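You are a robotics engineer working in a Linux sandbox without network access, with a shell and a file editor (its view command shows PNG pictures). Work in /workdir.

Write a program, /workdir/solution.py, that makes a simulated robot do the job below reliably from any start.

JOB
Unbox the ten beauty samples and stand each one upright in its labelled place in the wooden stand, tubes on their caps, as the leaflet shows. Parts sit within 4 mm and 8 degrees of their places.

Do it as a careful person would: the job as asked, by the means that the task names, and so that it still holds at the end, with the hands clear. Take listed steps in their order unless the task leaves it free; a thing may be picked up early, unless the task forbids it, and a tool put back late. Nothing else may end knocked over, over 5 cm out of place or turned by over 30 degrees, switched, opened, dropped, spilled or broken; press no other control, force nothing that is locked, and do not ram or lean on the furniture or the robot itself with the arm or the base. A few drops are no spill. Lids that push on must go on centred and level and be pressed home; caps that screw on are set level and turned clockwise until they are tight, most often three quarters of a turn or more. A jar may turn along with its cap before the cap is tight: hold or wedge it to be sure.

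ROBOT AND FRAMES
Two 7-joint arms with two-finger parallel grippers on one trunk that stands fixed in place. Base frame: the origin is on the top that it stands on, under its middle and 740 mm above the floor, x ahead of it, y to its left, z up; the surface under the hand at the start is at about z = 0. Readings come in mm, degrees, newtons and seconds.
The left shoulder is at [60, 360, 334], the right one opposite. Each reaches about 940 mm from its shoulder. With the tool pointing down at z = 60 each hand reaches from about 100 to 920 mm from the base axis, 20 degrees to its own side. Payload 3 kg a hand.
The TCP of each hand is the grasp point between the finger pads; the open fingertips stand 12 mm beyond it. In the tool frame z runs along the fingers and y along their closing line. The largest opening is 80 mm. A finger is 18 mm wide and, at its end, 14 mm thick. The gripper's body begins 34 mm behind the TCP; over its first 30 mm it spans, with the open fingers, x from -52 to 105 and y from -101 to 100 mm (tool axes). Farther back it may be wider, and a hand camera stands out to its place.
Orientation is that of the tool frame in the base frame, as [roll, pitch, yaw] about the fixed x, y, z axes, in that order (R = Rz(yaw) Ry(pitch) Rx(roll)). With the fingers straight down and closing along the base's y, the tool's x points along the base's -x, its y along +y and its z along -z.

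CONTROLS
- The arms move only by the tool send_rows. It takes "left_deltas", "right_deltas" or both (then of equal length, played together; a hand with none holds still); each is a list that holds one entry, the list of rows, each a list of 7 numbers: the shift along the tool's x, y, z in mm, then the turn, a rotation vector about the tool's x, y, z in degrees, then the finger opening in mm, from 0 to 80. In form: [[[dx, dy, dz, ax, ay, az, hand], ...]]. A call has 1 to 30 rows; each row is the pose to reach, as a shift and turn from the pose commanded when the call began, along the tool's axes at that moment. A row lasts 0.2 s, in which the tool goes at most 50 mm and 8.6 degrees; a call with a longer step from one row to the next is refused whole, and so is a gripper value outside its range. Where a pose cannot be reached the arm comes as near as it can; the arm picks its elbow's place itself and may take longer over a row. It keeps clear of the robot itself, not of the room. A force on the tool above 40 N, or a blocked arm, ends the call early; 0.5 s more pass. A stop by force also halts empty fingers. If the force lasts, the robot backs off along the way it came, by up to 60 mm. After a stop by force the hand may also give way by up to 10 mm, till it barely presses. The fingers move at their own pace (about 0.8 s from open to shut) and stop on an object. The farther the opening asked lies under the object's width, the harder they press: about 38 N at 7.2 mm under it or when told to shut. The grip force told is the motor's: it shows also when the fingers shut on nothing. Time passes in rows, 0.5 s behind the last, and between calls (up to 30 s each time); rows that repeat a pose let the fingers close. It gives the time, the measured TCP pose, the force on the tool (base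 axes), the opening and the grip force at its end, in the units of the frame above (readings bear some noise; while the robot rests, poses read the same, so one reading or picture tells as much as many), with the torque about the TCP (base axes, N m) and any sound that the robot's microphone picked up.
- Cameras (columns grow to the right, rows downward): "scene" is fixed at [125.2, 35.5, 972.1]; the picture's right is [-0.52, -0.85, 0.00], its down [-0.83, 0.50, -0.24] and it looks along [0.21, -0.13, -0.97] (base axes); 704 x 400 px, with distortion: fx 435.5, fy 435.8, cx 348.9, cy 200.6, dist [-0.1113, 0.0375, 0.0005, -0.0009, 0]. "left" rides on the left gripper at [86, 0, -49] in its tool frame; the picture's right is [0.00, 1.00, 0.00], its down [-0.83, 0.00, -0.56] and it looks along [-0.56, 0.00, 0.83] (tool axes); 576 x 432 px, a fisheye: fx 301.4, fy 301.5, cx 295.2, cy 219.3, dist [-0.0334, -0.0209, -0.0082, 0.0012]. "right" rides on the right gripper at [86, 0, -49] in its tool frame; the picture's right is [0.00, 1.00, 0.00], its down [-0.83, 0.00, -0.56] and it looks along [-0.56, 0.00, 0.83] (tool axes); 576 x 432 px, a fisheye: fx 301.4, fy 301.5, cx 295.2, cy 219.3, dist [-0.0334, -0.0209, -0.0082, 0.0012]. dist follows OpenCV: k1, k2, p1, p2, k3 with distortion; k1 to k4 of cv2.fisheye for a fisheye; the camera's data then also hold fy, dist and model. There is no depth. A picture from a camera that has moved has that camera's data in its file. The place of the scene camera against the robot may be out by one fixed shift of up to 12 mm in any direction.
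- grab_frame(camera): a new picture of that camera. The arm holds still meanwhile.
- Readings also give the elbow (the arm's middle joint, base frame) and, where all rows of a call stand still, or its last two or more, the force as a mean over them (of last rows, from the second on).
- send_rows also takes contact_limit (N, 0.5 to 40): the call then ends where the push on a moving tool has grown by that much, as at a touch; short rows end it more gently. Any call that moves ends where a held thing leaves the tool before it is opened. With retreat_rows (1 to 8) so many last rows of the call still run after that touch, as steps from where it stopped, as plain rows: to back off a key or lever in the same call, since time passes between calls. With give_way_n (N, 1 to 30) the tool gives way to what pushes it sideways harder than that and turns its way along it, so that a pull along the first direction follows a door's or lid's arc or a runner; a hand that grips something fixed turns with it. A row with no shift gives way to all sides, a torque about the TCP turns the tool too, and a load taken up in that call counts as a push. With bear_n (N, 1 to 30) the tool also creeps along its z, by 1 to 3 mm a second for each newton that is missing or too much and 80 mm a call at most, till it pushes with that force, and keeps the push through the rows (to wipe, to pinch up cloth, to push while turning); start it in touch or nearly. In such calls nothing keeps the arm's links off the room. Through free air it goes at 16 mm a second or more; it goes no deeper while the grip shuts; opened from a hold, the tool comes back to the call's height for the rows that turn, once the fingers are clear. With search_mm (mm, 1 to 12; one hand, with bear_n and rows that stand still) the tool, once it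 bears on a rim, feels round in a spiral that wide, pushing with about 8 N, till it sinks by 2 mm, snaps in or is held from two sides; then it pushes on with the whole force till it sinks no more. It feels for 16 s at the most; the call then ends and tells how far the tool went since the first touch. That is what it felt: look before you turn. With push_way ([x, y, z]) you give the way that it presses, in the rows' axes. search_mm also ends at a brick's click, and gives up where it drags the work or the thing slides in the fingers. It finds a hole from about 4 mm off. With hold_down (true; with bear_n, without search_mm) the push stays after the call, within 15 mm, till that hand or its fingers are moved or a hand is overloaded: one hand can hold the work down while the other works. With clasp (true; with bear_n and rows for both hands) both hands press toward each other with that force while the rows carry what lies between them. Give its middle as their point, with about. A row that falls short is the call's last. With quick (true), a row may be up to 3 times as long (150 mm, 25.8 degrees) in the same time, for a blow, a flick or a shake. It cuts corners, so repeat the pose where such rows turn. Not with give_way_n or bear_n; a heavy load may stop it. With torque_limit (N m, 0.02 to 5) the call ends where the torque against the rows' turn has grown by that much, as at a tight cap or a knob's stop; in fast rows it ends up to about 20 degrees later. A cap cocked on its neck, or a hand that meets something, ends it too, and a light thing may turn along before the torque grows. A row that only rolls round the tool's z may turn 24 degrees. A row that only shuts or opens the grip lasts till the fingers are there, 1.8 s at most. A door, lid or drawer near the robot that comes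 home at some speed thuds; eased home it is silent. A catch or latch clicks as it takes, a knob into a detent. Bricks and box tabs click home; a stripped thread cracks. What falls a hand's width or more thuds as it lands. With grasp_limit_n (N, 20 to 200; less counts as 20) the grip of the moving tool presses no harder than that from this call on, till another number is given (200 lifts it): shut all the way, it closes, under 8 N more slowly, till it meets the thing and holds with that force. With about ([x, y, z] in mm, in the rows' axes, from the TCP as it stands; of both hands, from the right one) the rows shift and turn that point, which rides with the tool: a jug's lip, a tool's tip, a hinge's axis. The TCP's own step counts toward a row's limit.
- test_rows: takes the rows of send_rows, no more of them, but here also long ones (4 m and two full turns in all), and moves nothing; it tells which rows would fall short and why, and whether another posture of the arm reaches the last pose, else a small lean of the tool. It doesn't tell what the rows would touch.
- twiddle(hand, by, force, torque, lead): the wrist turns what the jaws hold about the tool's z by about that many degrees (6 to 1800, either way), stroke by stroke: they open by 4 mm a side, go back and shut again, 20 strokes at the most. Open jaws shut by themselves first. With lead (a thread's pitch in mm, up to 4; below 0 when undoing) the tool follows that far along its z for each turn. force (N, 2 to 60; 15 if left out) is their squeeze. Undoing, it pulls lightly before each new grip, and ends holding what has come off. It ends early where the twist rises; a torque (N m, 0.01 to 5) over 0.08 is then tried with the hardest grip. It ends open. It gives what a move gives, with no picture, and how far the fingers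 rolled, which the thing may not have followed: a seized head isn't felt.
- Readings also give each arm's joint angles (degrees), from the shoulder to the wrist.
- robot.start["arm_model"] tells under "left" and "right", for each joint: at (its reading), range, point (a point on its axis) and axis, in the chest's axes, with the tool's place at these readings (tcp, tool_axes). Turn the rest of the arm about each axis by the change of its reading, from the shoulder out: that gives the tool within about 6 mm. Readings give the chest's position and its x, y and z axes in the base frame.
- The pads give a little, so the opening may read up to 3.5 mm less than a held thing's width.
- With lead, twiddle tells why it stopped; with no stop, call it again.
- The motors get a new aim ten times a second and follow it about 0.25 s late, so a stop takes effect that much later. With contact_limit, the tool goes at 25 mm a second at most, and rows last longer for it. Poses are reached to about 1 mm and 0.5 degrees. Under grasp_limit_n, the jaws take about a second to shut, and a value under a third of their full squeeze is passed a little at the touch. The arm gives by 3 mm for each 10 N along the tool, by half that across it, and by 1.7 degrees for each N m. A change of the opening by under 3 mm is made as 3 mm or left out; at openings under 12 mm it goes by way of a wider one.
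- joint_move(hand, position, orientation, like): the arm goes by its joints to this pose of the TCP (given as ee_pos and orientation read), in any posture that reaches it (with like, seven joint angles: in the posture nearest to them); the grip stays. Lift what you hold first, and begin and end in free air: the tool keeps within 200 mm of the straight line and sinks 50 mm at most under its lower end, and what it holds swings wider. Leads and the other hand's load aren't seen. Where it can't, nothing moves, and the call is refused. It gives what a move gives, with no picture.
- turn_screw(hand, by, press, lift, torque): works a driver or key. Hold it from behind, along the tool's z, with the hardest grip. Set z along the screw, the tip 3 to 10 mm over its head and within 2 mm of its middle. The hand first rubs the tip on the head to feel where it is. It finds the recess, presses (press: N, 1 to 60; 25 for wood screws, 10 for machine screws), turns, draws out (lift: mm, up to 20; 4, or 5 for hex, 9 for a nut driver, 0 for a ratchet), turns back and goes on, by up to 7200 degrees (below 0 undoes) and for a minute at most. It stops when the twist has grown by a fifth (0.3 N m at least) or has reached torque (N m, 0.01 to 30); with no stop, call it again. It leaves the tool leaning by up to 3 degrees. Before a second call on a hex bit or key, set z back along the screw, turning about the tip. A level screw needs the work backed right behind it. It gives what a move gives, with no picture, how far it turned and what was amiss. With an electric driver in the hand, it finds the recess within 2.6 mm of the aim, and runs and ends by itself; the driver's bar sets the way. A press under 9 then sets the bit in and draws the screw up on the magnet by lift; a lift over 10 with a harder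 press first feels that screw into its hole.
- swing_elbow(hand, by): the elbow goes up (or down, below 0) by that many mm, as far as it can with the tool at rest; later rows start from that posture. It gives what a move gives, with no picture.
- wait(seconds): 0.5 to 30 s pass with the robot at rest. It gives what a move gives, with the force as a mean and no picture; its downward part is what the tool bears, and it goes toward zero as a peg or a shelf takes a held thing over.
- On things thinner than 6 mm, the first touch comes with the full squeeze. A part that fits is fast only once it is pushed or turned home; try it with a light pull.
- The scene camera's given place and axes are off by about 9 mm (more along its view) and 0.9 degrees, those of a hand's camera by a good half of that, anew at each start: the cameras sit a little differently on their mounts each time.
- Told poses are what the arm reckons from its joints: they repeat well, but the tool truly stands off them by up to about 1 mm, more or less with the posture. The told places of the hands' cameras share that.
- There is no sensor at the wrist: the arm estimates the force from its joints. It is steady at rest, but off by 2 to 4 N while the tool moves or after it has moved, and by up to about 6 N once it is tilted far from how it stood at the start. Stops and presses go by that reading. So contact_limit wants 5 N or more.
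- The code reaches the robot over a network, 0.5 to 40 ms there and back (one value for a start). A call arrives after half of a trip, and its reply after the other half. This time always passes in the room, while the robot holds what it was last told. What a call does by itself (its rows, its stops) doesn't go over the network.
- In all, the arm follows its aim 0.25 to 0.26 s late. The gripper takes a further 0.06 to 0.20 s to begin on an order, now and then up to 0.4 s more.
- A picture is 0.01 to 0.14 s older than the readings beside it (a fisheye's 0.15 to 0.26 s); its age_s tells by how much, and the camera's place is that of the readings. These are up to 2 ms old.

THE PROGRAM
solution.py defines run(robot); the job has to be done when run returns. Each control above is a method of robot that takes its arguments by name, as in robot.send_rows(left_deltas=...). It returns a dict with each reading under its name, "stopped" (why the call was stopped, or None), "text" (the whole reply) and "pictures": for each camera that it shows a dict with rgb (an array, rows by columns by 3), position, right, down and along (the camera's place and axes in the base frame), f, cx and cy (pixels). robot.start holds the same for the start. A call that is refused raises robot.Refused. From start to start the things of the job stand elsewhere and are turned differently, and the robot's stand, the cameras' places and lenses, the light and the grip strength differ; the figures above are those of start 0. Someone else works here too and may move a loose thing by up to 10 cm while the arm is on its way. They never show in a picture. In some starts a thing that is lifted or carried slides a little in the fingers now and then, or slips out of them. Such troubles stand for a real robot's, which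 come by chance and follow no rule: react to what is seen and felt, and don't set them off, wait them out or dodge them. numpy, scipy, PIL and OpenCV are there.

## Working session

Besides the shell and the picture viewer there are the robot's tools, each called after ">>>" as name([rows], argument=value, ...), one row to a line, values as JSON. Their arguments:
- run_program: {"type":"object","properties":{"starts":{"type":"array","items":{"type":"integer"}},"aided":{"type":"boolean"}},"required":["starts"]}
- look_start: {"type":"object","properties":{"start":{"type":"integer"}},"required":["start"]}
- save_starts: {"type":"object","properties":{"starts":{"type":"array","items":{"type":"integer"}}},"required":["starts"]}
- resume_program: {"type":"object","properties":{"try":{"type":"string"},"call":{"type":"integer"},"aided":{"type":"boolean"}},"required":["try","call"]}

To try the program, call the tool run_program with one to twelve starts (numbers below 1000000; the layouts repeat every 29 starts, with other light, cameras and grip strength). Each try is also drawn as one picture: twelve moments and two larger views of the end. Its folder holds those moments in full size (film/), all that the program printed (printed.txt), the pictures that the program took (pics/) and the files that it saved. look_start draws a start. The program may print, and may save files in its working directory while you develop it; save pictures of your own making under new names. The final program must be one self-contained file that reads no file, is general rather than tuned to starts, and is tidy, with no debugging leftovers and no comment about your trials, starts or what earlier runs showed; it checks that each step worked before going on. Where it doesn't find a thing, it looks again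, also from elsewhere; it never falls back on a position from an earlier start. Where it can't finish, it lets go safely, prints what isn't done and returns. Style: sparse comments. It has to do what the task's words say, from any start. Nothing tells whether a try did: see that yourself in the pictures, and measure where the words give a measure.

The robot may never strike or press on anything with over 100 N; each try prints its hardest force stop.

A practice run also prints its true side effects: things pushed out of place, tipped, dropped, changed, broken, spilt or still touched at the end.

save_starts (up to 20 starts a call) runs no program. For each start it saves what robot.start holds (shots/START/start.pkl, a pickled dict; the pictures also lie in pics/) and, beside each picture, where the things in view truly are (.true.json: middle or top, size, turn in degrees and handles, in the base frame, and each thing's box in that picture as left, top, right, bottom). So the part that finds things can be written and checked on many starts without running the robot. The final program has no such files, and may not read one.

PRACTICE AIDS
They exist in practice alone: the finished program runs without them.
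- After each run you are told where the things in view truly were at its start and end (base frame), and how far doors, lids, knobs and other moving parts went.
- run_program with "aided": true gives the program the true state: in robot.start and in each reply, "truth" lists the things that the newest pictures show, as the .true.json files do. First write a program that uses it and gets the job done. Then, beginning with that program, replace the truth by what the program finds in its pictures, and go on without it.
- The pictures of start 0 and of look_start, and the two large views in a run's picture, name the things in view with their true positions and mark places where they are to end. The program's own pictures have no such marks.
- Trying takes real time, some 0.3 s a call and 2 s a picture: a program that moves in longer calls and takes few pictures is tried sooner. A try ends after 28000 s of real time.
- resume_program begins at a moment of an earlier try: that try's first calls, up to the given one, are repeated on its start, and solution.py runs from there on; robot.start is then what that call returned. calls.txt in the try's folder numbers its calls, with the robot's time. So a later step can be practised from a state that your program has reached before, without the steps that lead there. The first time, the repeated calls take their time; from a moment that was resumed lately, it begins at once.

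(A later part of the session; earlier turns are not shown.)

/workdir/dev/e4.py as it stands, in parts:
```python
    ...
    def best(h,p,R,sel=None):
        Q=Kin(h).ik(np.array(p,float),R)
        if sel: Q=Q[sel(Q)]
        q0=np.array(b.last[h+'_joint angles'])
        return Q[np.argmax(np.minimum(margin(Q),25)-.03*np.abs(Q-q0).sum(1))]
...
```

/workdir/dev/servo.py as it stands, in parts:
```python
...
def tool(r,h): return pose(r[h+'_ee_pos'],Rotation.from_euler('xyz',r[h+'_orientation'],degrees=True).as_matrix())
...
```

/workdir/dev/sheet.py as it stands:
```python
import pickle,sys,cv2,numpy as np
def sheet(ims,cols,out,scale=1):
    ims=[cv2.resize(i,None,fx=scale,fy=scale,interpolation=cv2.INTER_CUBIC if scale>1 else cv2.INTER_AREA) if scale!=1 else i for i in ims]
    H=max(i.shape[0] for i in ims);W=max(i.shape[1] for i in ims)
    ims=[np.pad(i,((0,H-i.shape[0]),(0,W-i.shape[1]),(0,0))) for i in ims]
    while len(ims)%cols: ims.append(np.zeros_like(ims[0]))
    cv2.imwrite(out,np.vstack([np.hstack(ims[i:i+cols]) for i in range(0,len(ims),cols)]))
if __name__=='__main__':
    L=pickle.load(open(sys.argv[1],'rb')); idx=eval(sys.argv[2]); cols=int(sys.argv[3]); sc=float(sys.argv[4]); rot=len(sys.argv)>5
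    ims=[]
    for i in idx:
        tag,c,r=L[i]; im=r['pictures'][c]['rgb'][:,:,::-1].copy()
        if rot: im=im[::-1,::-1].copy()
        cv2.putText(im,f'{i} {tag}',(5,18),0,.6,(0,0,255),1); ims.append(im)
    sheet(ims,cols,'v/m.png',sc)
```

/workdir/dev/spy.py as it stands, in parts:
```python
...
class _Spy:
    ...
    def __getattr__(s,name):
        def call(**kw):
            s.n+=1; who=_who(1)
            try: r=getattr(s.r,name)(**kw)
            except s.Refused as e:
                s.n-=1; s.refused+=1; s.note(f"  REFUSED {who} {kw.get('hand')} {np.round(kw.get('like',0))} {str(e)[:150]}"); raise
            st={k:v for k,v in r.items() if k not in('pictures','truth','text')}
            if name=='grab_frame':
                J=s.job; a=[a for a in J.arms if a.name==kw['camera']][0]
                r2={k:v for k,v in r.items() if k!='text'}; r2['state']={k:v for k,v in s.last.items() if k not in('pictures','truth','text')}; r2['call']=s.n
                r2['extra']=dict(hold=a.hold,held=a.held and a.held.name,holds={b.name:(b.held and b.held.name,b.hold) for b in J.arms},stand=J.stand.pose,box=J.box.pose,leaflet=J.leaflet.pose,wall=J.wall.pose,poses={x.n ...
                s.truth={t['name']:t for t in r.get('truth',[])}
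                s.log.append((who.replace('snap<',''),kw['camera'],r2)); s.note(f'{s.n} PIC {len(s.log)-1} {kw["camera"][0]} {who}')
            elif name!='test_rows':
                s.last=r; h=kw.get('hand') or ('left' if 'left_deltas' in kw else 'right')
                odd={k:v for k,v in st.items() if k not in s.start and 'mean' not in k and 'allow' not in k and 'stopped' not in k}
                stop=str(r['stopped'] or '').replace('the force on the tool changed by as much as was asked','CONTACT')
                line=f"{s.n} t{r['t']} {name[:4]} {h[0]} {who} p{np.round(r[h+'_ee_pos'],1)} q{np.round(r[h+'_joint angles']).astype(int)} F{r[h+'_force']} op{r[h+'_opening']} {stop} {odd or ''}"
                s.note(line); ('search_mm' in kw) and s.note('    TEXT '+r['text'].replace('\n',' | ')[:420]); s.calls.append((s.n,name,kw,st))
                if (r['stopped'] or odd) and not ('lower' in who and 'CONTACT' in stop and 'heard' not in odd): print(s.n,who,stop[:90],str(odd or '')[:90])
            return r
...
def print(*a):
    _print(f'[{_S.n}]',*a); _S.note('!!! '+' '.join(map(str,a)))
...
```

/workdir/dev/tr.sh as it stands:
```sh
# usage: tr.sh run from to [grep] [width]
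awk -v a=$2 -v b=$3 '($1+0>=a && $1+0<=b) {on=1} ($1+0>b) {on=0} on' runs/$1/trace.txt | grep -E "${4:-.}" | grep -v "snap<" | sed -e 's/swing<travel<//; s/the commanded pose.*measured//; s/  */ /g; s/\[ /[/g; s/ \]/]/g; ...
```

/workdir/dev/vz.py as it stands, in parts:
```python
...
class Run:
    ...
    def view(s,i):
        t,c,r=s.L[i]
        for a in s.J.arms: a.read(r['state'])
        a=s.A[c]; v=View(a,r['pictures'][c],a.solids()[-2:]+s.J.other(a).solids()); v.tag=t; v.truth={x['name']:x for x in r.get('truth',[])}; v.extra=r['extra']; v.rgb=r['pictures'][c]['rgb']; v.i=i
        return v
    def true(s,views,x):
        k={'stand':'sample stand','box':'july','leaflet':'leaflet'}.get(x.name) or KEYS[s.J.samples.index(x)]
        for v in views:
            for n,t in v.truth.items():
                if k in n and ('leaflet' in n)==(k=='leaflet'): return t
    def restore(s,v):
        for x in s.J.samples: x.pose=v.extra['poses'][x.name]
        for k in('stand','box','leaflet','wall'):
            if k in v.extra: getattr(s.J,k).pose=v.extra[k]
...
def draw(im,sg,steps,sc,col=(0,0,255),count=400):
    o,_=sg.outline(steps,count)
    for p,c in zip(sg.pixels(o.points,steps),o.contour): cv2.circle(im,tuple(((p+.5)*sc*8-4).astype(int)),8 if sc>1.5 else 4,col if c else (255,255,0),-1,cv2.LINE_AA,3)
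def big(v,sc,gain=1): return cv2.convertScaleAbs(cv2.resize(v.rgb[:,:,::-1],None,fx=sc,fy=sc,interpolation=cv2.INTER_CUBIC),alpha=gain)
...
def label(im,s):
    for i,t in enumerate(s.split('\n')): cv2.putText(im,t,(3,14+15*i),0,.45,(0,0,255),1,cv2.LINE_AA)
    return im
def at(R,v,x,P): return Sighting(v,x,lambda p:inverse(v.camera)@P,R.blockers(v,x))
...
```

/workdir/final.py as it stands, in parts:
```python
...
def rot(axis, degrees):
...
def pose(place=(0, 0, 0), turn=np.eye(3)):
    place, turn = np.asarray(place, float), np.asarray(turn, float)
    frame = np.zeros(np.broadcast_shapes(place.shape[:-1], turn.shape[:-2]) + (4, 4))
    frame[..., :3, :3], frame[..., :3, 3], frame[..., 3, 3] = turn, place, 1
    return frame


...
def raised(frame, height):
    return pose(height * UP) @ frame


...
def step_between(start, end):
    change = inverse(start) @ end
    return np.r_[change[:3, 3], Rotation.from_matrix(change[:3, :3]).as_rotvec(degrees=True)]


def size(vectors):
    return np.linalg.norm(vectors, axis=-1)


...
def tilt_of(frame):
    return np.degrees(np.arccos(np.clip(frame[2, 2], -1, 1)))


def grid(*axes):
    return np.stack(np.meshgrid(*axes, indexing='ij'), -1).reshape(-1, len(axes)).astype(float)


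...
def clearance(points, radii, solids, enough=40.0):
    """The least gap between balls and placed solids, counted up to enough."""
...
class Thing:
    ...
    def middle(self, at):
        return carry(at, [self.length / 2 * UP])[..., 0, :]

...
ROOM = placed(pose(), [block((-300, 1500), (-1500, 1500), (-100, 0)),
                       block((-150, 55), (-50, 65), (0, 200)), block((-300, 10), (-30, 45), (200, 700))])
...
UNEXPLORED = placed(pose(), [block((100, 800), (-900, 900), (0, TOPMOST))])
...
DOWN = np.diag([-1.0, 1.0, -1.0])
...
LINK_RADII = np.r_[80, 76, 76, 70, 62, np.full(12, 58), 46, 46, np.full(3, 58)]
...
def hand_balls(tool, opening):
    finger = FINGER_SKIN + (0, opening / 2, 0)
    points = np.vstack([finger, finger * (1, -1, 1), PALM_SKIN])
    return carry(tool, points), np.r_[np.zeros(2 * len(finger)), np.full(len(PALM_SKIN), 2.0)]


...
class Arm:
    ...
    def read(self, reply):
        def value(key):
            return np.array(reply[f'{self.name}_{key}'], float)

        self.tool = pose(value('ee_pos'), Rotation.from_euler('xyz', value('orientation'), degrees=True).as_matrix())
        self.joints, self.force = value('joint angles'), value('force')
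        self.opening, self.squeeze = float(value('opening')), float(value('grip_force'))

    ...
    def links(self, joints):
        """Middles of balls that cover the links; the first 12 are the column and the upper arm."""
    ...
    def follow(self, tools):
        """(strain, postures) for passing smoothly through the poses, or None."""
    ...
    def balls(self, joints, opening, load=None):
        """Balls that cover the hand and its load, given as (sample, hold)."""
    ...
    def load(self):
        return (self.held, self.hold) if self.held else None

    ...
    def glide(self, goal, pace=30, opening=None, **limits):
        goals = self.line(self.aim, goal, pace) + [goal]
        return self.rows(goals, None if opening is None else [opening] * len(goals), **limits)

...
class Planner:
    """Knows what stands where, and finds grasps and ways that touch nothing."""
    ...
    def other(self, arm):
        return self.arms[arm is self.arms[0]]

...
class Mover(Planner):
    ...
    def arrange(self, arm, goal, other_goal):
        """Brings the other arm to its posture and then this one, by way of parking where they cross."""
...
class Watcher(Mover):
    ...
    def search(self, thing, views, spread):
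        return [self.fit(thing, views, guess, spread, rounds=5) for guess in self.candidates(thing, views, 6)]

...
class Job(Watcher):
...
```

```bash
cd /workdir; sed -i "s/and 'stopped' not in k}/and 'stopped' not in k and 'so far' not in k}/" dev/spy.py; cat > dev/fp.py <<'EOF'
# fp.py run:k:call ...  -> crops of first two close views after call
from vz import *
ims=[]
for a in sys.argv[1:]:
    name,k,call=a.split(':'); R=Run(name); x=R.J.samples[int(k)]
    ks=[i for i,(t,c,r) in enumerate(R.L) if r['call']<=int(call) and 'around' in t][-2:]
    nxt=R.L[min(ks[-1]+1,len(R.L)-1)][2]['extra']; P=nxt['poses'][x.name]; P=nxt['last'][x.name] if P is None else P
    for i in ks:
        v=R.view(i); R.restore(v); im=big(v,1,1.15)
        draw(im,at(R,v,x,P),np.zeros(6),1,(0,255,0),150); ims.append(label(im[::-1,::-1][60:432,40:536].copy(),f'{name} {i}'))
    print(a,R.true([v],x),x.middle(P),tilt_of(P))
while len(ims)%4 and len(ims)>2: ims.append(ims[0]*0)
n=4 if len(ims)>2 else 2
cv2.imwrite('v/a.png',cv2.resize(np.vstack([np.hstack(ims[i:i+n]) for i in range(0,len(ims),n)]),None,fx=.8,fy=.8,interpolation=cv2.INTER_AREA))
EOF
grep -E '!!!' runs/019_start154/trace.txt | grep -v "so far" | cut -c1-150 | head -30; dev/py dev/fp.py 019_start146:9:492 019_start147:1:126 019_start147:2:200 019_start150:7:382
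```

```text
!!! INJ drop large sachet [429.4 -67.8 264.3]
!!! 62 set_fingers<_travel<arrange<trying<put  {'heard': 'thud'}
!!! the large sachet left the fingers
!!! the fingers missed the large sachet
!!! the fingers missed the large sachet
!!! the large sachet is nowhere to be seen
!!! the large sachet is nowhere to be seen
!!! 270 close_on<take stopped in row 7 (right hand): CONTACT; the commanded pose now lies on the row's line, as  
!!! the fingers met something above the small sachet
!!! the small sachet has been moved
!!! the left hand stopped short
!!! the left hand stopped short
!!! the left hand stopped short
!!! the left hand stopped short
!!! the left hand stopped short
!!! the left hand stopped short
!!! the left hand stopped short
!!! the left hand stopped short
!!! the left hand stopped short
!!! the left hand stopped short
!!! the left hand stopped short
!!! the left hand stopped short
!!! INJ drop hand cream [342.5   1.4 215.1]
!!! the hand cream left the fingers
!!! INJ drop at lift nail polish 138
!!! the nail polish left the fingers
!!! the small sachet has been moved
!!! Not in their places: large sachet.
!!! real 1319 cpu 315 pics 188 t 1348.2 refused 0
019_start146:9:492 {'name': 'serum carton', 'centre': [243.0, 126.0, 34.0], 'size': [32.0, 20.0, 75.0], 'yaw': -91.0, 'tilt': 90, 'foot_top_z': [24.0, 44.0]} [242.76 126.49  34.37] 89.481351462893
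019_start147:1:126 {'name': 'small taming cream sachet', 'centre': [476.0, -82.0, 3.0], 'size': [60.0, 6.0, 80.0], 'yaw': -90.0, 'tilt': 90, 'foot_top_z': [0.0, 6.0]} [475.73 -82.98   6.45] 88.6842447051577
019_start147:2:200 {'name': 'dry shampoo can', 'centre': [477.0, -112.0, 22.0], 'size': [35.0, 35.0, 106.0], 'yaw': -178.0, 'tilt': 95, 'foot_top_z': [-7.0, 51.0]} [ 478.16 -113.25   17.53] 92.24530776111041
019_start150:7:382 {'name': 'square lipstick', 'centre': [294.0, -200.0, 38.0], 'size': [20.0, 20.0, 70.0], 'yaw': 177.0, 'tilt': 90, 'foot_top_z': [28.0, 48.0]} [ 294.9  -199.67   37.97] 90.49964152350154
```

View /workdir/v/a.png

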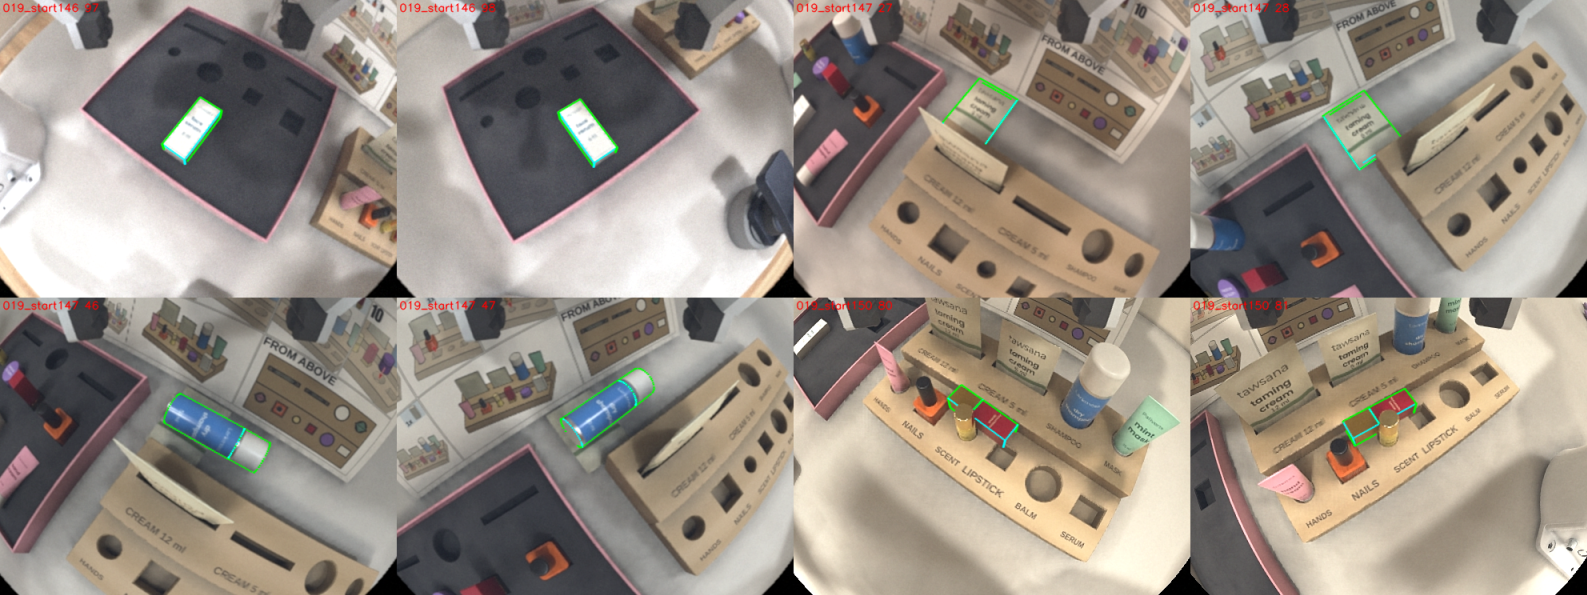

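```bash
cd /workdir; sh dev/tr.sh 019_start146 476 522 "==|close_on|sight|!!!|drag|rise|id<" 140 | awk '!/id</ || /e0\.[789]/' | head -40; echo; sh dev/tr.sh 019_start173 225 288 "==|close_on|!!!" 250; grep -A1 -E "^23[456] " runs/019_start173/trace.txt | grep -o "q\[[^]]*\]"
```

```text
476 t862.5 send r rise<_rise2 p[228.7 124.9 177.6]  op0.0 
 == plan_take serum carton -> r[0 -90 26 5 0] 5.3s
 fit sight<take serum carton v1 e1.00 c0.73 s0.03 n240 at[242.8 126.6 34.5] err[-0.2 0.6 0.5] tilt90/90
490 t884.3 send r close_on<take p[231.7 126.7 39.1]  op41.0 
491 t886.6 send r grip<close_on<take p[231.7 126.7 39.]  op0.0 
492 t887.8 send r sf<close_on<take p[231.7 126.7 39.]  op40.1 
!!! the fingers missed the serum carton
493 t889.9 send r rise<_rise2 p[231.1 126.3 177.4]  op40.1 
 == plan_take serum carton -> None 2.8s
!!! no way to get at the serum carton
!!! no place to look from

236 t414.6 send r close_on<take p[256.4 315.3 69.3]  op43.9 {'right hand out of reach, approached as far as the arm can': "row 4 (row 4: the arm would meet the robot's body; short by 4.0 mm and 0.0 degrees)"}
!!! 236 close_on<take {'right hand out of reach, approached as far as the arm can': "row 4 (row 4: the arm would
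!!! the fingers met something above the mask tube
 == plan_take mask tube -> r[0. -90. 59. 7. 0.] 43.7s
258 t466.5 send r close_on<take p[256. 314.4 67.4]  op44.9 {'right hand out of reach, approached as far as the arm can': "row 4 (row 4: the arm would meet the robot's body; short by 4.0 mm and 0.0 degrees)"}
!!! 258 close_on<take {'right hand out of reach, approached as far as the arm can': "row 4 (row 4: the arm would
!!! the fingers met something above the mask tube
 == plan_take mask tube -> r[0 -60 15 5 0] 92.9s
286 t547.5 send r close_on<take p[215.5 315.2 43.1]  op37.7 
287 t548.4 send r grip<close_on<take p[215.5 315.3 43.2]  op26.5 
!!! INJ drop at lift mask tube 119
q[64 48 10 85 -1 51 72]
q[65 49 10 85 -1 50 72]
```

```bash
cd /workdir; cat > dev/t29.py <<'EOF'
from vz import *
import glob
def limit(J,a):
    o=J.other(a); L,M=a.links(a.joints),o.links(o.joints); D=size(L[:,None]-M)-LINK_RADII[:,None]-LINK_RADII; i,j=np.unravel_index(D.argmin(),D.shape)
    pts=a.balls(a.joints,40)[0]; E=size(pts[:,None]-M)-LINK_RADII; k=np.unravel_index(E.argmin(),E.shape)
    tr=[min(clearance(L[n:n+1],LINK_RADII[n],ROOM[1:],99) for n in ns_) for ns_ in (range(8,14),range(14,22))]
    return D.min(),E.min(),f'links {i}-{j} {D.min():.0f}; hand-{k[1]} {E.min():.0f} trunk {np.round(tr)} {a.joints.round()} other {o.joints.round()}'
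for p in sorted(glob.glob('runs/01[5-9]_*/calls.pkl')):
    class S: pass
    s=S(); s.start,calls=pickle.load(open(p,'rb')); J=Planner(s); best=[]
    for n,name,kw,st in calls:
        for a in J.arms: a.read(st)
        a=J.arms[(kw.get('hand') or ('left' if 'left_deltas' in kw else 'right'))=='left']
        bad=any('out of reach' in k for k in st)
        if abs(a.tool[1,3])>250 and a.tool[1,3]*a.side<0 or bad:
            d,e,t=limit(J,a)
            if bad: print('BAD',p[5:17],n,a.name[0],t)
            else: best.append((min(d,e),n,a.name[0],t))
    if best and min(best)[0]<25: print('ok ',p[5:17],*min(best)[1:])
EOF
dev/py dev/t29.py;  sh dev/tr.sh 019_start146 494 522 "==|!!!|id<|PIC|REF" 140 | awk '!/id</ || /e0\.[6789]/' | head -30
```

```text
ok  015_start31/ 357 l links 19-7 18; hand-7 86 trunk [52. 99.] [ 62.  43.  17.  78. -36.  75. -51.] other [  0. -20.  -0. 135.   0.  65. -45.]
ok  015_start56/ 168 r links 19-6 24; hand-2 18 trunk [75. 99.] [ 59.  40.  15. 100.   9.  48.  65.] other [  1. -20.  -1. 135.  -0.  65. -45.]
ok  016_start73/ 393 l links 19-4 17; hand-1 51 trunk [52. 99.] [ 66.  67.  15.  55. -16.  61. 109.] other [  0. -20.   0. 135.  -0.  65. -45.]
ok  016_start77/ 360 l links 19-7 19; hand-2 35 trunk [48. 99.] [ 66.  49.   9.  81.  -8.  50. 107.] other [  0. -20.  -0. 135.  -0.  65. -45.]
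ok  016_start83/ 359 l links 19-4 18; hand-2 31 trunk [58. 99.] [ 64.  66.  17.  58. -20.  59.  53.] other [  0. -20.  -0. 135.   0.  65. -45.]
ok  016_start86/ 187 r links 19-6 69; hand-6 15 trunk [87. 99.] [55. 46. 19. 76. 21. 76. 63.] other [-30. -20.   0. 135.   0.  65. -45.]
ok  017_start102 356 l links 19-4 18; hand-2 31 trunk [53. 99.] [ 66.  62.  14.  61. -15.  58.  52.] other [  0. -20.   0. 135.   0.  65. -45.]
ok  017_start106 357 l links 19-7 20; hand-2 34 trunk [61. 99.] [ 62.  50.  15.  80. -17.  51. 111.] other [  0. -20.  -0. 135.  -0.  65. -45.]
ok  018_start117 328 l links 19-7 25; hand-2 35 trunk [38. 99.] [ 69.  41.   4.  94.  -7.  45. 106.] other [  0. -20.  -0. 135.   0.  65. -45.]
ok  018_start130 169 r links 19-6 23; hand-2 16 trunk [72. 99.] [60. 40. 14. 99. 10. 49. 65.] other [  1. -20.  -1. 135.  -0.  65. -45.]
ok  018_start134 155 r links 19-6 24; hand-2 24 trunk [57. 99.] [64. 45. 10. 84. -1. 56. 72.] other [  0. -20.  -0. 135.  -0.  65. -45.]
BAD 018_start142 238 r links 19-6 25; hand-2 4 trunk [99 99] [50. 56. 28. 80.  3. 58. 68.] other [-30. -20.   0. 135.   0.  65. -45.]
BAD 018_start142 260 r links 19-6 27; hand-2 4 trunk [99 99] [48. 56. 30. 82.  1. 57. 68.] other [-30. -20.   0. 135.   0.  65. -45.]
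ok  018_start142 232 r links 19-6 41; hand-6 4 trunk [74. 99.] [59. 42. 15. 80. 17. 70. 65.] other [-30. -20.   0. 135.   0.  65. -45.]
BAD 019_start173 236 r links 19-6 27; hand-2 20 trunk [52. 99.] [65. 49. 10. 85. -1. 50. 72.] other [  1. -20.  -0. 135.  -0.  65. -45.]
BAD 019_start173 258 r links 19-6 30; hand-2 21 trunk [58. 99.] [63. 49. 12. 86. -2. 49. 72.] other [  1. -20.  -1. 135.  -0.  65. -45.]
ok  019_start173 289 r links 19-6 59; hand-6 10 trunk [99 99] [50. 42. 25. 86. 21. 66. 60.] other [-31. -20.   1. 135.   0.  65. -46.]
 == plan_take serum carton -> None 2.8s
!!! no way to get at the serum carton
!!! no place to look from
```

```bash
cd /workdir; cat > dev/probe1.py <<'EOF'

import re,pickle
def run(robot):
    np.set_printoptions(precision=0,suppress=True)
    J=Job(robot); r,l=J.arms; J.unexplored=UNEXPLORED; out=[]
    for a in J.arms: a.glide(raised(a.aim, max(0, 360 - a.aim[Z, 3])))
    T=lambda x,y,z,lean:pose((x,y,z),rot(Y,lean)@DOWN)
    for park in (np.array([0,-20,0,135,0,65,-45.]),np.array([-30,-20,0,135,0,65,-45.]),np.array([-55,-20,0,135,0,65,-45.])):
        q=r.follow([T(300,280,170,0)])[1][0]; J.arrange(r,q,park)
        for lean in (9,25,39):
            for y in (265,315):
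                line=[]
                for z in (35,70,110,150,190):
                    xs=np.arange(290,170,-4.)
                    rows=[[*map(float,step_between(r.aim,T(x,y,z,lean))),40.] for x in xs]
                    t=robot.test_rows(right_deltas=[rows])['text']
                    m=re.search(r'[Rr]ows? (\d+)',t) if 'short' in t and 'body' in t else None
                    if not out: print(t[:500])
                    x=xs[int(m.group(1))-1] if m else 0; out.append((park,lean,y,z,x,t))
                    if m:
                        tool=T(x,y,z,lean); pts=hand_balls(tool,40)[0]; E=size(pts[:,None]-l.links(l.joints))-LINK_RADII; k=np.unravel_index(E.argmin(),E.shape)
                        line.append(f'x{x:.0f} g{E.min():.0f}/{k[1]}')
                    else: line.append('-')
                print(park[0],lean,y,line)
    pickle.dump(out,open('probe.pkl','wb'))
EOF
cat final.py dev/probe1.py > solution.py
```

```text
(no output)
```

>>> run_program(starts=[173], aided=true)

```text
start 173: the program ran to its end; ended at 50 s after 117 calls; force stops 3, the hardest at 52 N; side effects: none; picture: runs/020_start173/film.png
truly, at the start (base frame, mm): large taming cream sachet middle [396.0, 310.0, 54.0], turned -90.0 degrees; small taming cream sachet middle [396.0, 130.0, 44.0], turned -90.0 degrees; dry shampoo can middle [394.0, 217.0, 57.0], turned -90.0 degrees; mint mask tube middle [245.0, 315.0, 33.0], turned -90.0 degrees; mini hand cream tube middle [244.0, 137.0, 32.0], turned -90.0 degrees; square polish bottle middle [277.0, 59.0, 34.0], turned -85.0 degrees; scent vial middle [336.0, 325.0, 36.0], turned -90.0 degrees; square lipstick middle [354.0, 64.0, 35.0], turned 42.0 degrees; lip balm pot middle [334.0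, 260.0, 23.0], turned -90.0 degrees; serum carton middle [244.0, 225.0, 34.0], turned -90.0 degrees; sample stand leaflet middle [573.0, 95.0, 133.0], turned -92.0 degrees; sample stand middle [306.0, -120.0, 23.0], turned -90.0 degrees; open july box middle [306.0, 225.0, 17.0], turned -90.0 degrees
truly, at the end (base frame, mm): large taming cream sachet middle [346.0, 352.0, 54.0], turned -92.0 degrees; small taming cream sachet middle [347.0, 172.0, 44.0], turned -92.0 degrees; dry shampoo can middle [339.0, 258.0, 59.0], turned -80.0 degrees; mint mask tube middle [211.0, 363.0, 33.0], turned -88.0 degrees; mini hand cream tube middle [179.0, 186.0, 32.0], turned -93.0 degrees; square polish bottle middle [277.0, 59.0, 34.0], turned -85.0 degrees; scent vial middle [290.0, 369.0, 36.0], turned -103.0 degrees; square lipstick middle [353.0, 64.0, 35.0], turned 43.0 degrees; lip balm pot middle [286.0, 304.0, 23.0], turned -99.0 degrees; serum carton middle [185.0, 269.0, 34.0], turned -92.0 degrees; open july box middle [257.0, 270.0, 17.0], turned -92.0 degrees; sample stand leaflet middle [440.0, 278.0, 88.0], turned -85.0 degrees; sample stand middle [286.0, -121.0, 23.0], turned -83.0 degrees
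right hand would fall short: row 19, 20, 21, 22, 23, 24, 25, 26, 27, 28, 29, 30 (row 19: the arm would meet the robot's body; short by 3.0 mm and 0.0 degrees; no clear posture reaches the last pose from here; it does with the tool turned by [0.0, 30.0, 0.0] degrees about the base axes)
0.0 9 265 ['x218 g18/1', 'x214 g18/2', '-', '-', '-']
0.0 9 315 ['x250 g13/1', 'x246 g12/2', '-', '-', '-']
0.0 25 265 ['x190 g18/2', '-', '-', '-', '-']
0.0 25 315 ['x222 g10/2', '-', '-', '-', '-']
0.0 39 265 ['-', '-', '-', '-', '-']
0.0 39 315 ['x198 g4/2', '-', '-', '-', '-']
-30.0 9 265 ['x214 g16/1', 'x214 g18/2', '-', '-', '-']
-30.0 9 315 ['x250 g13/1', '-', '-', '-', '-']
-30.0 25 265 ['x190 g18/2', '-', '-', '-', '-']
-30.0 25 315 ['x222 g10/2', '-', '-', '-', '-']
-30.0 39 265 ['-', '-', '-', '-', '-']
-30.0 39 315 ['x198 g4/2', '-', '-', '-', '-']
-55.0 9 265 ['x214 g16/1', 'x214 g18/2', '-', '-', '-']
-55.0 9 315 ['x250 g13/1', '-', '-', '-', '-']
-55.0 25 265 ['x190 g18/2', '-', '-', '-', '-']
-55.0 25 315 ['x222 g10/2', '-', '-', '-', '-']
-55.0 39 265 ['-', '-', '-', '-', '-']
-55.0 39 315 ['x194 g0/2', 'x174 g-14/2', 'x174 g-13/3', 'x174 g-3/6', '-']
```

```bash
cd /workdir; cat > dev/t30.py <<'EOF'
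from vz import *
D=pickle.load(open('runs/020_start173/probe.pkl','rb')); D=[d for d in D if d[0][0]==0]
T=lambda x,y,z,lean:pose((x,y,z),rot(Y,lean)@DOWN)
P=[(hand_balls(T((x or 172)+2,y,z,lean),40)[0],bool(x)) for _,lean,y,z,x,_ in D]
res=[]
for dx,R,H,R2 in grid((-20,-10,0,10),range(76,116,4),range(90,190,10),(0,20,40,60)):
    def gap(p):
        r=np.hypot(p[:,0]-60-dx,p[:,1]-360); a,b=r-R+R2,p[:,2]-H+R2
        return (np.hypot(np.maximum(a,0),np.maximum(b,0))+np.minimum(np.maximum(a,b),0)).min()-R2-2
    g=np.array([gap(p) if hit else min(gap(p),0) for p,hit in P]); res.append((np.sqrt((g**2).sum()),dx,R,H,R2,g[[h for _,h in P]],g.min()))
for r in sorted(res,key=lambda r:r[0])[:4]: print(r)
R=Run('019_start173')
for n,name,kw,st in R.calls:
    if n in(236,258,286): print(st['right_ee_pos'],st['right_orientation'])
R=Run('019_start146'); J=R.J; x=J.samples[9]
for i,(t,c,r) in enumerate(R.L):
    if r['call']>493: print(i,t,r['call'],[q['centre'] for q in r['truth'] if 'serum' in q['name']], None if r['extra']['last'][x.name] is None else x.middle(r['extra']['last'][x.name]))
EOF
dev/py dev/t30.py | head -20; grep -A12 -E "^493 " runs/019_start146/trace.txt | cut -c1-170 | tail -9; grep -B14 "plan_take serum carton -> None" runs/019_start146/trace.txt | cut -c1-170 | grep fit
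```

```text
(np.float64(7.474895418653971), np.float64(-20.0), np.float64(104.0), np.float64(130.0), np.float64(0.0), array([ 1.75, -0.97,  3.96,  0.1 , -4.05, -4.42,  0.49]), np.float64(-4.418108123804714))
(np.float64(7.717508427381224), np.float64(-10.0), np.float64(96.0), np.float64(130.0), np.float64(0.0), array([ 3.11,  0.61,  2.32, -1.51, -2.18, -5.99, -1.09]), np.float64(-5.989421929177482))
(np.float64(8.773036002920618), np.float64(0.0), np.float64(92.0), np.float64(120.0), np.float64(0.0), array([ 1.06,  3.28, -3.24,  2.89, -3.63, -4.8 ,  3.17]), np.float64(-4.804440515908269))
(np.float64(9.162465643224085), np.float64(-20.0), np.float64(104.0), np.float64(140.0), np.float64(20.0), array([ 1.75, -0.34,  3.96,  0.7 , -4.05, -4.42,  0.44]), np.float64(-5.335698573436375))
[256.4, 315.3, 69.3] [-178.8, -7.5, 179.6]
[256.0, 314.4, 67.4] [-179.7, -7.8, 180.0]
[215.5, 315.2, 43.1] [-179.6, -37.5, 179.6]
101 look<around<find 496 [[231.0, 38.0, 34.0]] [242.8  126.56  34.46]
102 look<around<find 499 [[231.0, 38.0, 34.0]] [242.8  126.56  34.46]
103 look<around<find 509 [[231.0, 38.0, 34.0]] [ 60.29 278.39  37.8 ]
104 look<around<find 521 [[231.0, 38.0, 34.0]] [ 60.29 278.39  37.8 ]
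105 look<check_all 534 [[231.0, 38.0, 34.0]] [ 31.36 286.28   6.86]
106 look<check_all 537 [[231.0, 38.0, 34.0]] [ 31.36 286.28   6.86]
107 look<check_all 541 [[231.0, 38.0, 34.0]] [ 31.36 286.28   6.86]
108 look<check_all 544 [[231.0, 38.0, 34.0]] [ 31.36 286.28   6.86]
109 look<check_all 547 [[231.0, 38.0, 34.0]] [ 31.36 286.28   6.86]
110 look<check_all 550 [[231.0, 38.0, 34.0]] [ 31.36 286.28   6.86]
111 look<check_all 553 [[231.0, 38.0, 34.0]] [ 31.36 286.28   6.86]
112 look<check_all 556 [[231.0, 38.0, 34.0]] [ 31.36 286.28   6.86]
113 look<check_all 559 [[231.0, 38.0, 34.0]] [ 31.36 286.28   6.86]
497 t895.2 join r swing<travel<_travel<arrange<look<around<find p[219.  143.  198.6] q[ 49   7  21 133  10  39  98] F[-1.1, 0.5, -0.4] op79.9  
498 t895.9 send r set_fingers<snap<look<around<find p[219.  143.  198.7] q[ 49   7  21 133  10  39  98] F[-1.1, 0.5, -0.4] op79.9  
499 PIC 102 r snap<look<around<find
    fit identify<find serum carton v2 e0.19 c0.27 s0.15 n241 [-0.4  0.2 -0.7  0.2  0.2  2.5] at[242.  125.6  33.6] err[11.  87.6 -0.4] tilt90/90
    fit identify<find serum carton v2 e0.25 c0.78 s0.83 n23 [ 0.   0.1 -0.1 -0.  -0.1  5.9] at[ 276.1 -341.7   45.3] err[  45.1 -379.7   11.3] tilt0/90
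    fit identify<find serum carton v2 e0.40 c0.75 s0.75 n31 [  1.3   0.4  -0.2  -0.5   0.2 -24.4] at[ 277.3 -341.4   45.1] err[  46.3 -379.4   11.1] tilt1/90
    fit identify<find serum carton v2 e0.26 c0.71 s0.80 n24 [ 0.6  0.5 -0.5 -0.3 -0.5 -8.5] at[ 276.7 -341.3   44.9] err[  45.7 -379.3   10.9] tilt1/90
    fit identify<find serum carton v2 e0.24 c0.76 s0.79 n28 [0.6 0.1 0.  0.  0.7 0.6] at[ 276.7 -341.7   45.4] err[  45.7 -379.7   11.4] tilt1/90
    fit identify<find serum carton v2 e0.28 c0.32 s0.19 n315 [-23.7 -10.9   0.5   0.9  -6.5   0.6] at[219.1 115.7  34.9] err[-11.9  77.7   0.9] tilt84/90
    fit identify<find serum carton v2 e0.13 c0.13 s0.13 n266 [ 1.  -1.   0.  -0.   0.4 -3.1] at[243.4 124.5  34.3] err[12.4 86.5  0.3] tilt90/90
    fit identify<find serum carton v2 e0.00 c0.00 s0.00 n0 [0. 0. 0. 0. 0. 0.] at[ 276.1 -341.8   45.4] err[  45.1 -379.8   11.4] tilt0/90
    fit identify<find serum carton v2 e0.00 c0.00 s0.00 n0 [0. 0. 0. 0. 0. 0.] at[ 276.1 -341.8   45.4] err[  45.1 -379.8   11.4] tilt0/90
    fit identify<find serum carton v2 e0.00 c0.00 s0.00 n0 [0. 0. 0. 0. 0. 0.] at[ 276.1 -341.8   45.4] err[  45.1 -379.8   11.4] tilt0/90
    fit identify<find serum carton v2 e0.00 c0.00 s0.00 n0 [0. 0. 0. 0. 0. 0.] at[ 276.1 -341.8   45.4] err[  45.1 -379.8   11.4] tilt0/90
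    fit identify<find serum carton v2 e0.68 c0.84 s0.85 n299 [ -1.6   2.   -0.5   6.6   1.9 -13.7] at[ 58.7 280.4  37.3] err[-172.3  242.4    3.3] tilt159/90
    fit search<identify<find serum carton v2 e0.86 c0.74 s0.90 n255 [-8.7 11.4 -9.1 34.1 -3.  -9.6] at[ 31.3 286.4   6.7] err[-199.7  248.4  -27.3] tilt90/90
    fit search<identify<find serum carton v2 e0.87 c0.75 s0.90 n258 [-8.6 11.3 -8.9 34.2 -3.  -9.7] at[ 31.4 286.3   6.9] err[-199.6  248.3  -27.1] tilt90/90
    fit search<identify<find serum carton v2 e0.44 c0.88 s0.90 n223 [  4.6   0.2   5.2 -18.8 -10.6 -18.4] at[ 44.6 390.2  15.2] err[-186.4  352.2  -18.8] tilt100/90
    fit search<identify<find serum carton v2 e0.29 c0.87 s0.89 n226 [ -1.2 -13.    5.9   4.    4.4 -14.7] at[ 38.8 377.   15.9] err[-192.2  339.   -18.1] tilt95/90
    fit search<identify<find serum carton v2 e0.34 c0.86 s0.90 n225 [ 3.3  1.5  2.8  4.8  3.9 -8.5] at[ 43.3 381.5  18.6] err[-187.7  343.5  -15.4] tilt86/90
    fit search<identify<find serum carton v2 e0.33 c0.86 s0.90 n233 [ 3.6  1.8  2.9  1.   2.2 -8.7] at[ 43.6 381.8  18.7] err[-187.4  343.8  -15.3] tilt92/90
    fit identify<find serum carton v2 e0.64 c0.77 s0.91 n262 [-1.   0.6  0.8  0.5 -0.3 -0.8] at[ 30.4 286.9  16.6] err[-200.6  248.9  -17.4] tilt90/90
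```

```bash
cd /workdir; sh dev/tr.sh 019_start154 63 330 "==|close_on|sight|!!!|go<|id<" 150 | awk '!/id</ || /e0\.[789]/' | grep -v "so far" | head -42;  dev/py dev/fp.py 019_start154:0:80 019_start154:0:125
```

```text
!!! the large left the fingers
 == plan_take large -> r[90 0 88 0 0] 0.1s
79 t125.3 send r go<take p[406.3 6.3 161.2]  op14.8 
 fit review<sight<take box v1 e0.66 c0.63 s0.03 n351 at[356.2 124.8 18.3] err[0.2 -0.2 1.3] tilt0/0
 fit review<sight<take large v1 e0.44 c0.62 s0.26 n276 at[414.2 6.7 54.1] err[-24.8 11.7 -12.9] tilt10/93
 fit review<sight<take small v1 e0.42 c0.98 s0.82 n280 at[445.6 29.1 46.5] err[-4.4 -0.9 2.5] tilt0/6
82 t127.6 send r go<take p[406.5 6.6 131.4]  op14.8 
83 t129.9 send r close_on<take p[406.5 6.3 91.8]  op14.8 
84 t130.9 send r grip<close_on<take p[406.5 6.3 91.8]  op0.0 
85 t132.2 send r sf<close_on<take p[406.5 6.3 91.8]  op15.1 
!!! the fingers missed the large
 == plan_take large -> l[270 -10 88 0 0] 0.1s
99 t157.6 send l go<take p[401.3 3.6 161.9]  op15.3 
 fit review<sight<take large v1 e0.35 c0.55 s0.44 n209 at[411. 5.8 55.] err[-28. 10.8 -12.] tilt16/93
 fit review<sight<take small v1 e0.55 c0.60 s0.63 n149 at[444.7 31.7 46.8] err[-5.3 1.7 2.8] tilt1/6
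102 t159.7 send l go<take p[400.9 4.2 131.7]  op15.3 
103 t162.2 send l close_on<take p[401.4 3.5 91.6]  op15.3 
104 t163.1 send l grip<close_on<take p[401.4 3.5 91.6]  op0.0 
105 t164.1 send l sf<close_on<take p[401.4 3.5 91.6]  op15.1 
!!! the fingers missed the large
!!! the large is nowhere to be seen
 == plan_take small -> r[90 0 70 0 0] 0.1s
266 t438.2 send r go<take p[445.4 29.3 146.9]  op14.0 
 fit review<sight<take small v1 e0.33 c0.85 s0.62 n268 at[444.3 30.8 46.7] err[-5.7 0.8 2.7] tilt2/6
269 t440.4 send r go<take p[445.5 29.5 116.6]  op14.0 
270 t442.3 send r close_on<take p[446. 29.7 95.3]  op13.8  7 (right hand): CONTACT; the commanded pose now lies on the row's line, as far along as the
!!! 270 close_on<take  7 (right hand): CONTACT; the commanded pose now lies on the row's line, as 
!!! the fingers met something above the small
019_start154:0:80 {'name': 'large taming cream sachet', 'centre': [439.0, -5.0, 67.0], 'size': [75.0, 8.0, 100.0], 'yaw': 32.0, 'tilt': 93, 'foot_top_z': [31.0, 103.0]} [412.71   5.69  54.12] 9.994596338902664
019_start154:0:125 {'name': 'large taming cream sachet', 'centre': [439.0, -5.0, 67.0], 'size': [75.0, 8.0, 100.0], 'yaw': 32.0, 'tilt': 93, 'foot_top_z': [31.0, 103.0]} [411.32   4.8   54.94] 15.114543913655432
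```

View /workdir/v/a.png

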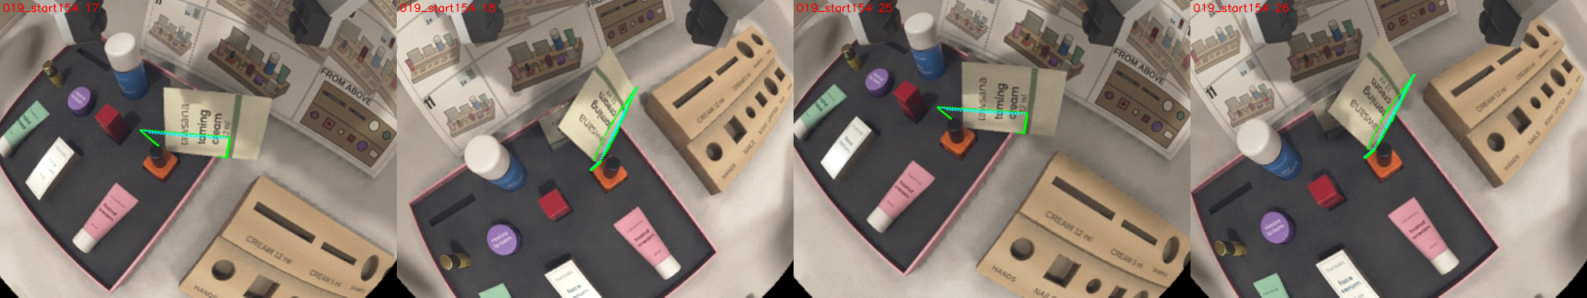

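```bash
cd /workdir; grep -E "^[0-9]+ .*(force|Force)" runs/019_start154/trace.txt | head -3 | cut -c1-330; grep -B12 -m1 "left hand stopped short" runs/019_start154/trace.txt | grep -v review | cut -c1-200 | tail -8; sh dev/tr.sh 019_start147 100 126 "==|drag|!!!|id<" 150 | awk '!/id</ || /e0\.[789]/'; grep -E "^11[45] " runs/019_start147/trace.txt | cut -c1-200
```

```text
370 t619.1 send l go<drag p[455.1   6.4  99.1] q[ 26  26  16 120  -5  50  14] F[-2.9, 1.2, 5.8] op0.0 stopped in row 6 (left hand): the force on the tool passed its limit at 40 N (the readings are from after the stop); the commanded pose is now the measured one {'stops so far': '1, the hardest at 40 N'}
375 t630.0 send l go<drag p[453.2   7.4  99.7] q[ 26  25  16 120  -5  50  15] F[-2.0, 0.9, 6.7] op0.0 stopped in row 5 (left hand): the force on the tool passed its limit at 40 N (the readings are from after the stop); the commanded pose is now the measured one {'stops so far': '2, the hardest at 40 N'}
380 t641.4 send l go<drag p[452.9   7.3  99.5] q[ 26  25  16 120  -5  50  15] F[-1.3, -0.2, 5.8] op0.0 stopped in row 5 (left hand): the force on the tool passed its limit at 40 N (the readings are from after the stop); the commanded pose is now the measured one {'stops so far': '3, the hardest at 40 N'}
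  == plan_take small sachet -> None 7.9s
  == plan_drag small sachet -> left [451.5   8.5  43.2] [-6.1 34.5  0. ] 10.8s
367 t615.4 join l swing<travel<_travel<arrange<trying<drag p[451.2   8.9 186.9] q[ 24  16  17 120  -2  60  13] F[-1.4, 0.3, -0.2] op79.6  
368 t616.7 send l set_fingers<snap<drag p[451.2   9.  186.3] q[ 24  16  17 119  -2  60  13] F[-2.1, 0.9, 0.6] op0.0  
369 PIC 91 l snap<drag
370 t619.1 send l go<drag p[455.1   6.4  99.1] q[ 26  26  16 120  -5  50  14] F[-2.9, 1.2, 5.8] op0.0 stopped in row 6 (left hand): the force on the tool passed its limit at 40 N (the readings are fro
!!! 370 go<drag stopped in row 6 (left hand): the force on the tool passed its limit at 40 N (the readings {'stops so far': '1, the hardest at 40 N'}
!!! the left hand stopped short
!!! the small left the fingers
 == plan_take small -> None 0.3s
 == plan_drag small -> left [443.1 -78.3 92.1] [17.5 -30.3 0.] 0.6s
110 t173.1 join l _travel<arrange<drag p[442.8 -77.9 258.2]  op80.1 
113 t176.8 send l go<drag p[442.5 -78.5 107.4]  op0.0 
114 t179.3 send l drag p[443.2 -78.3 92.3]  op0.0  10 (left hand): CONTACT; the commanded pose now lies on the row's line, as far along as the tool go
!!! 114 drag  10 (left hand): CONTACT; the commanded pose now lies on the row's line, as 
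115 t182.3 send l drag p[460.6 -108.7 69.8]  op0.0 
116 t184.9 send l rise<_rise2<drag p[460.4 -108.1 176.8]  op0.0 
 == plan_take small -> None 7.7s
!!! no way to get at the small
114 t179.3 send l drag p[443.2 -78.3  92.3] q[ 42  27   7 120  -6  33  53] F[0.1, 1.6, 0.0] op0.0 stopped in row 10 (left hand): CONTACT; the commanded pose now lies on the row's line, as far along as
115 t182.3 send l drag p[ 460.6 -108.7   69.8] q[ 43  34   6 112  -7  34  54] F[-1.3, 2.2, 0.1] op0.0  
```

```bash
cd /workdir; cat > dev/t31.py <<'EOF'
import re,glob,numpy as np,sys
from collections import defaultdict
T=defaultdict(list);F=defaultdict(list)
for p in sorted(glob.glob(sys.argv[1]+'/trace.txt')):
    best=None
    for l in open(p).read().split('\n')+['']:
        m=re.match(r'\s+fit (\S*find\S*) (.*) v(\d+) e(\S+) c(\S+) s(\S+) n(\d+) .*err\[(.*)\] tilt(\d+)/(\d+)',l)
        if m and 'identify' in m[1] and 'clues' not in m[1]:
            e,c,s,n=float(m[4]),float(m[5]),float(m[6]),int(m[7]); err=np.linalg.norm([float(x) for x in m[8].split()]); me=(e+.5*c*(1-s))*n/(n+10)
            if best is None or me>best[0]: best=(me,m[2],e,c,s,n,round(err),p[13:17])
        elif not l.startswith('    fit') and best:
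            if best[2]>.6: (T if best[6]<7 else F)[best[1]].append(best[2:])
            best=None
for k in set(T)|set(F):
    t=np.array([x[:4] for x in T[k]]).reshape(-1,4)
    if len(t): print(k,len(t),'true e',np.percentile(t[:,0],[0,10,50]).round(2),'c',np.percentile(t[:,1],[0,50]).round(2),'s',np.percentile(t[:,2],[50,100]).round(2),'n',t[:,3].min())
    print('    false',k,sorted(F[k],reverse=True)[:7])
EOF
dev/py dev/t31.py 'runs/01[6-9]_*'
```

```text
lipstick 40 true e [0.8  0.9  0.93] c [0.35 0.63] s [0.29 0.37] n 230.0
    false lipstick []
large sachet 26 true e [0.95 0.95 0.96] c [0.74 0.89] s [0.2  0.29] n 307.0
    false large sachet [(0.73, 0.85, 0.29, 434, 31, 't154'), (0.71, 0.85, 0.33, 425, 32, 't154'), (0.66, 0.83, 0.28, 434, 30, 't154'), (0.66, 0.83, 0.26, 427, 31, 't154'), (0.64, 0.93, 0.24, 296, 34, 't154'), (0.64, 0.68, 0.2, 260, 31, 't154'), (0.63, 0.92, 0.2, 278, 35, 't154')]
serum carton 13 true e [0.78 0.82 1.  ] c [0.56 0.82] s [0.97 0.99] n 226.0
    false serum carton [(0.89, 0.86, 0.79, 344, 10, 't86/'), (0.87, 0.75, 0.9, 258, 320, 't146'), (0.79, 0.89, 0.92, 175, 295, 't146')]
mask tube 54 true e [0.77 0.82 0.92] c [0.16 0.84] s [0.21 0.32] n 292.0
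    false mask tube []
nail polish 9 true e [0.84 0.87 0.92] c [0.53 0.64] s [0.12 0.18] n 278.0
    false nail polish []
hand cream 4 true e [0.99 0.99 0.99] c [0.75 0.82] s [0.06 0.08] n 340.0
    false hand cream []
scent vial 2 true e [0.84 0.84 0.86] c [0.44 0.56] s [0.02 0.03] n 195.0
    false scent vial [(0.84, 0.73, 0.91, 115, 387, 't151'), (0.81, 0.73, 0.8, 33, 392, 't151'), (0.8, 0.74, 0.5, 271, 344, 't151'), (0.76, 0.49, 0.61, 186, 235, 't151')]
small sachet 35 true e [0.81 0.86 0.96] c [0.58 0.89] s [0.17 0.33] n 248.0
    false small sachet [(0.96, 0.81, 0.67, 84, 633, 't147'), (0.95, 0.8, 0.62, 72, 788, 't147'), (0.94, 0.95, 0.17, 282, 9, 't142'), (0.87, 0.67, 0.6, 128, 273, 't147'), (0.84, 0.25, 0.29, 89, 115, 't147'), (0.83, 0.67, 0.48, 70, 817, 't147'), (0.82, 0.41, 0.38, 61, 70, 't147')]
shampoo can 35 true e [0.69 0.71 0.74] c [0.78 0.85] s [0.31 0.32] n 370.0
    false shampoo can [(0.72, 0.84, 0.26, 462, 27, 't147'), (0.69, 0.83, 0.24, 505, 28, 't147'), (0.68, 0.77, 0.25, 514, 27, 't147')]
lip balm 3 true e [0.85 0.87 0.96] c [0.63 0.71] s [0.03 0.18] n 244.0
    false lip balm []
```

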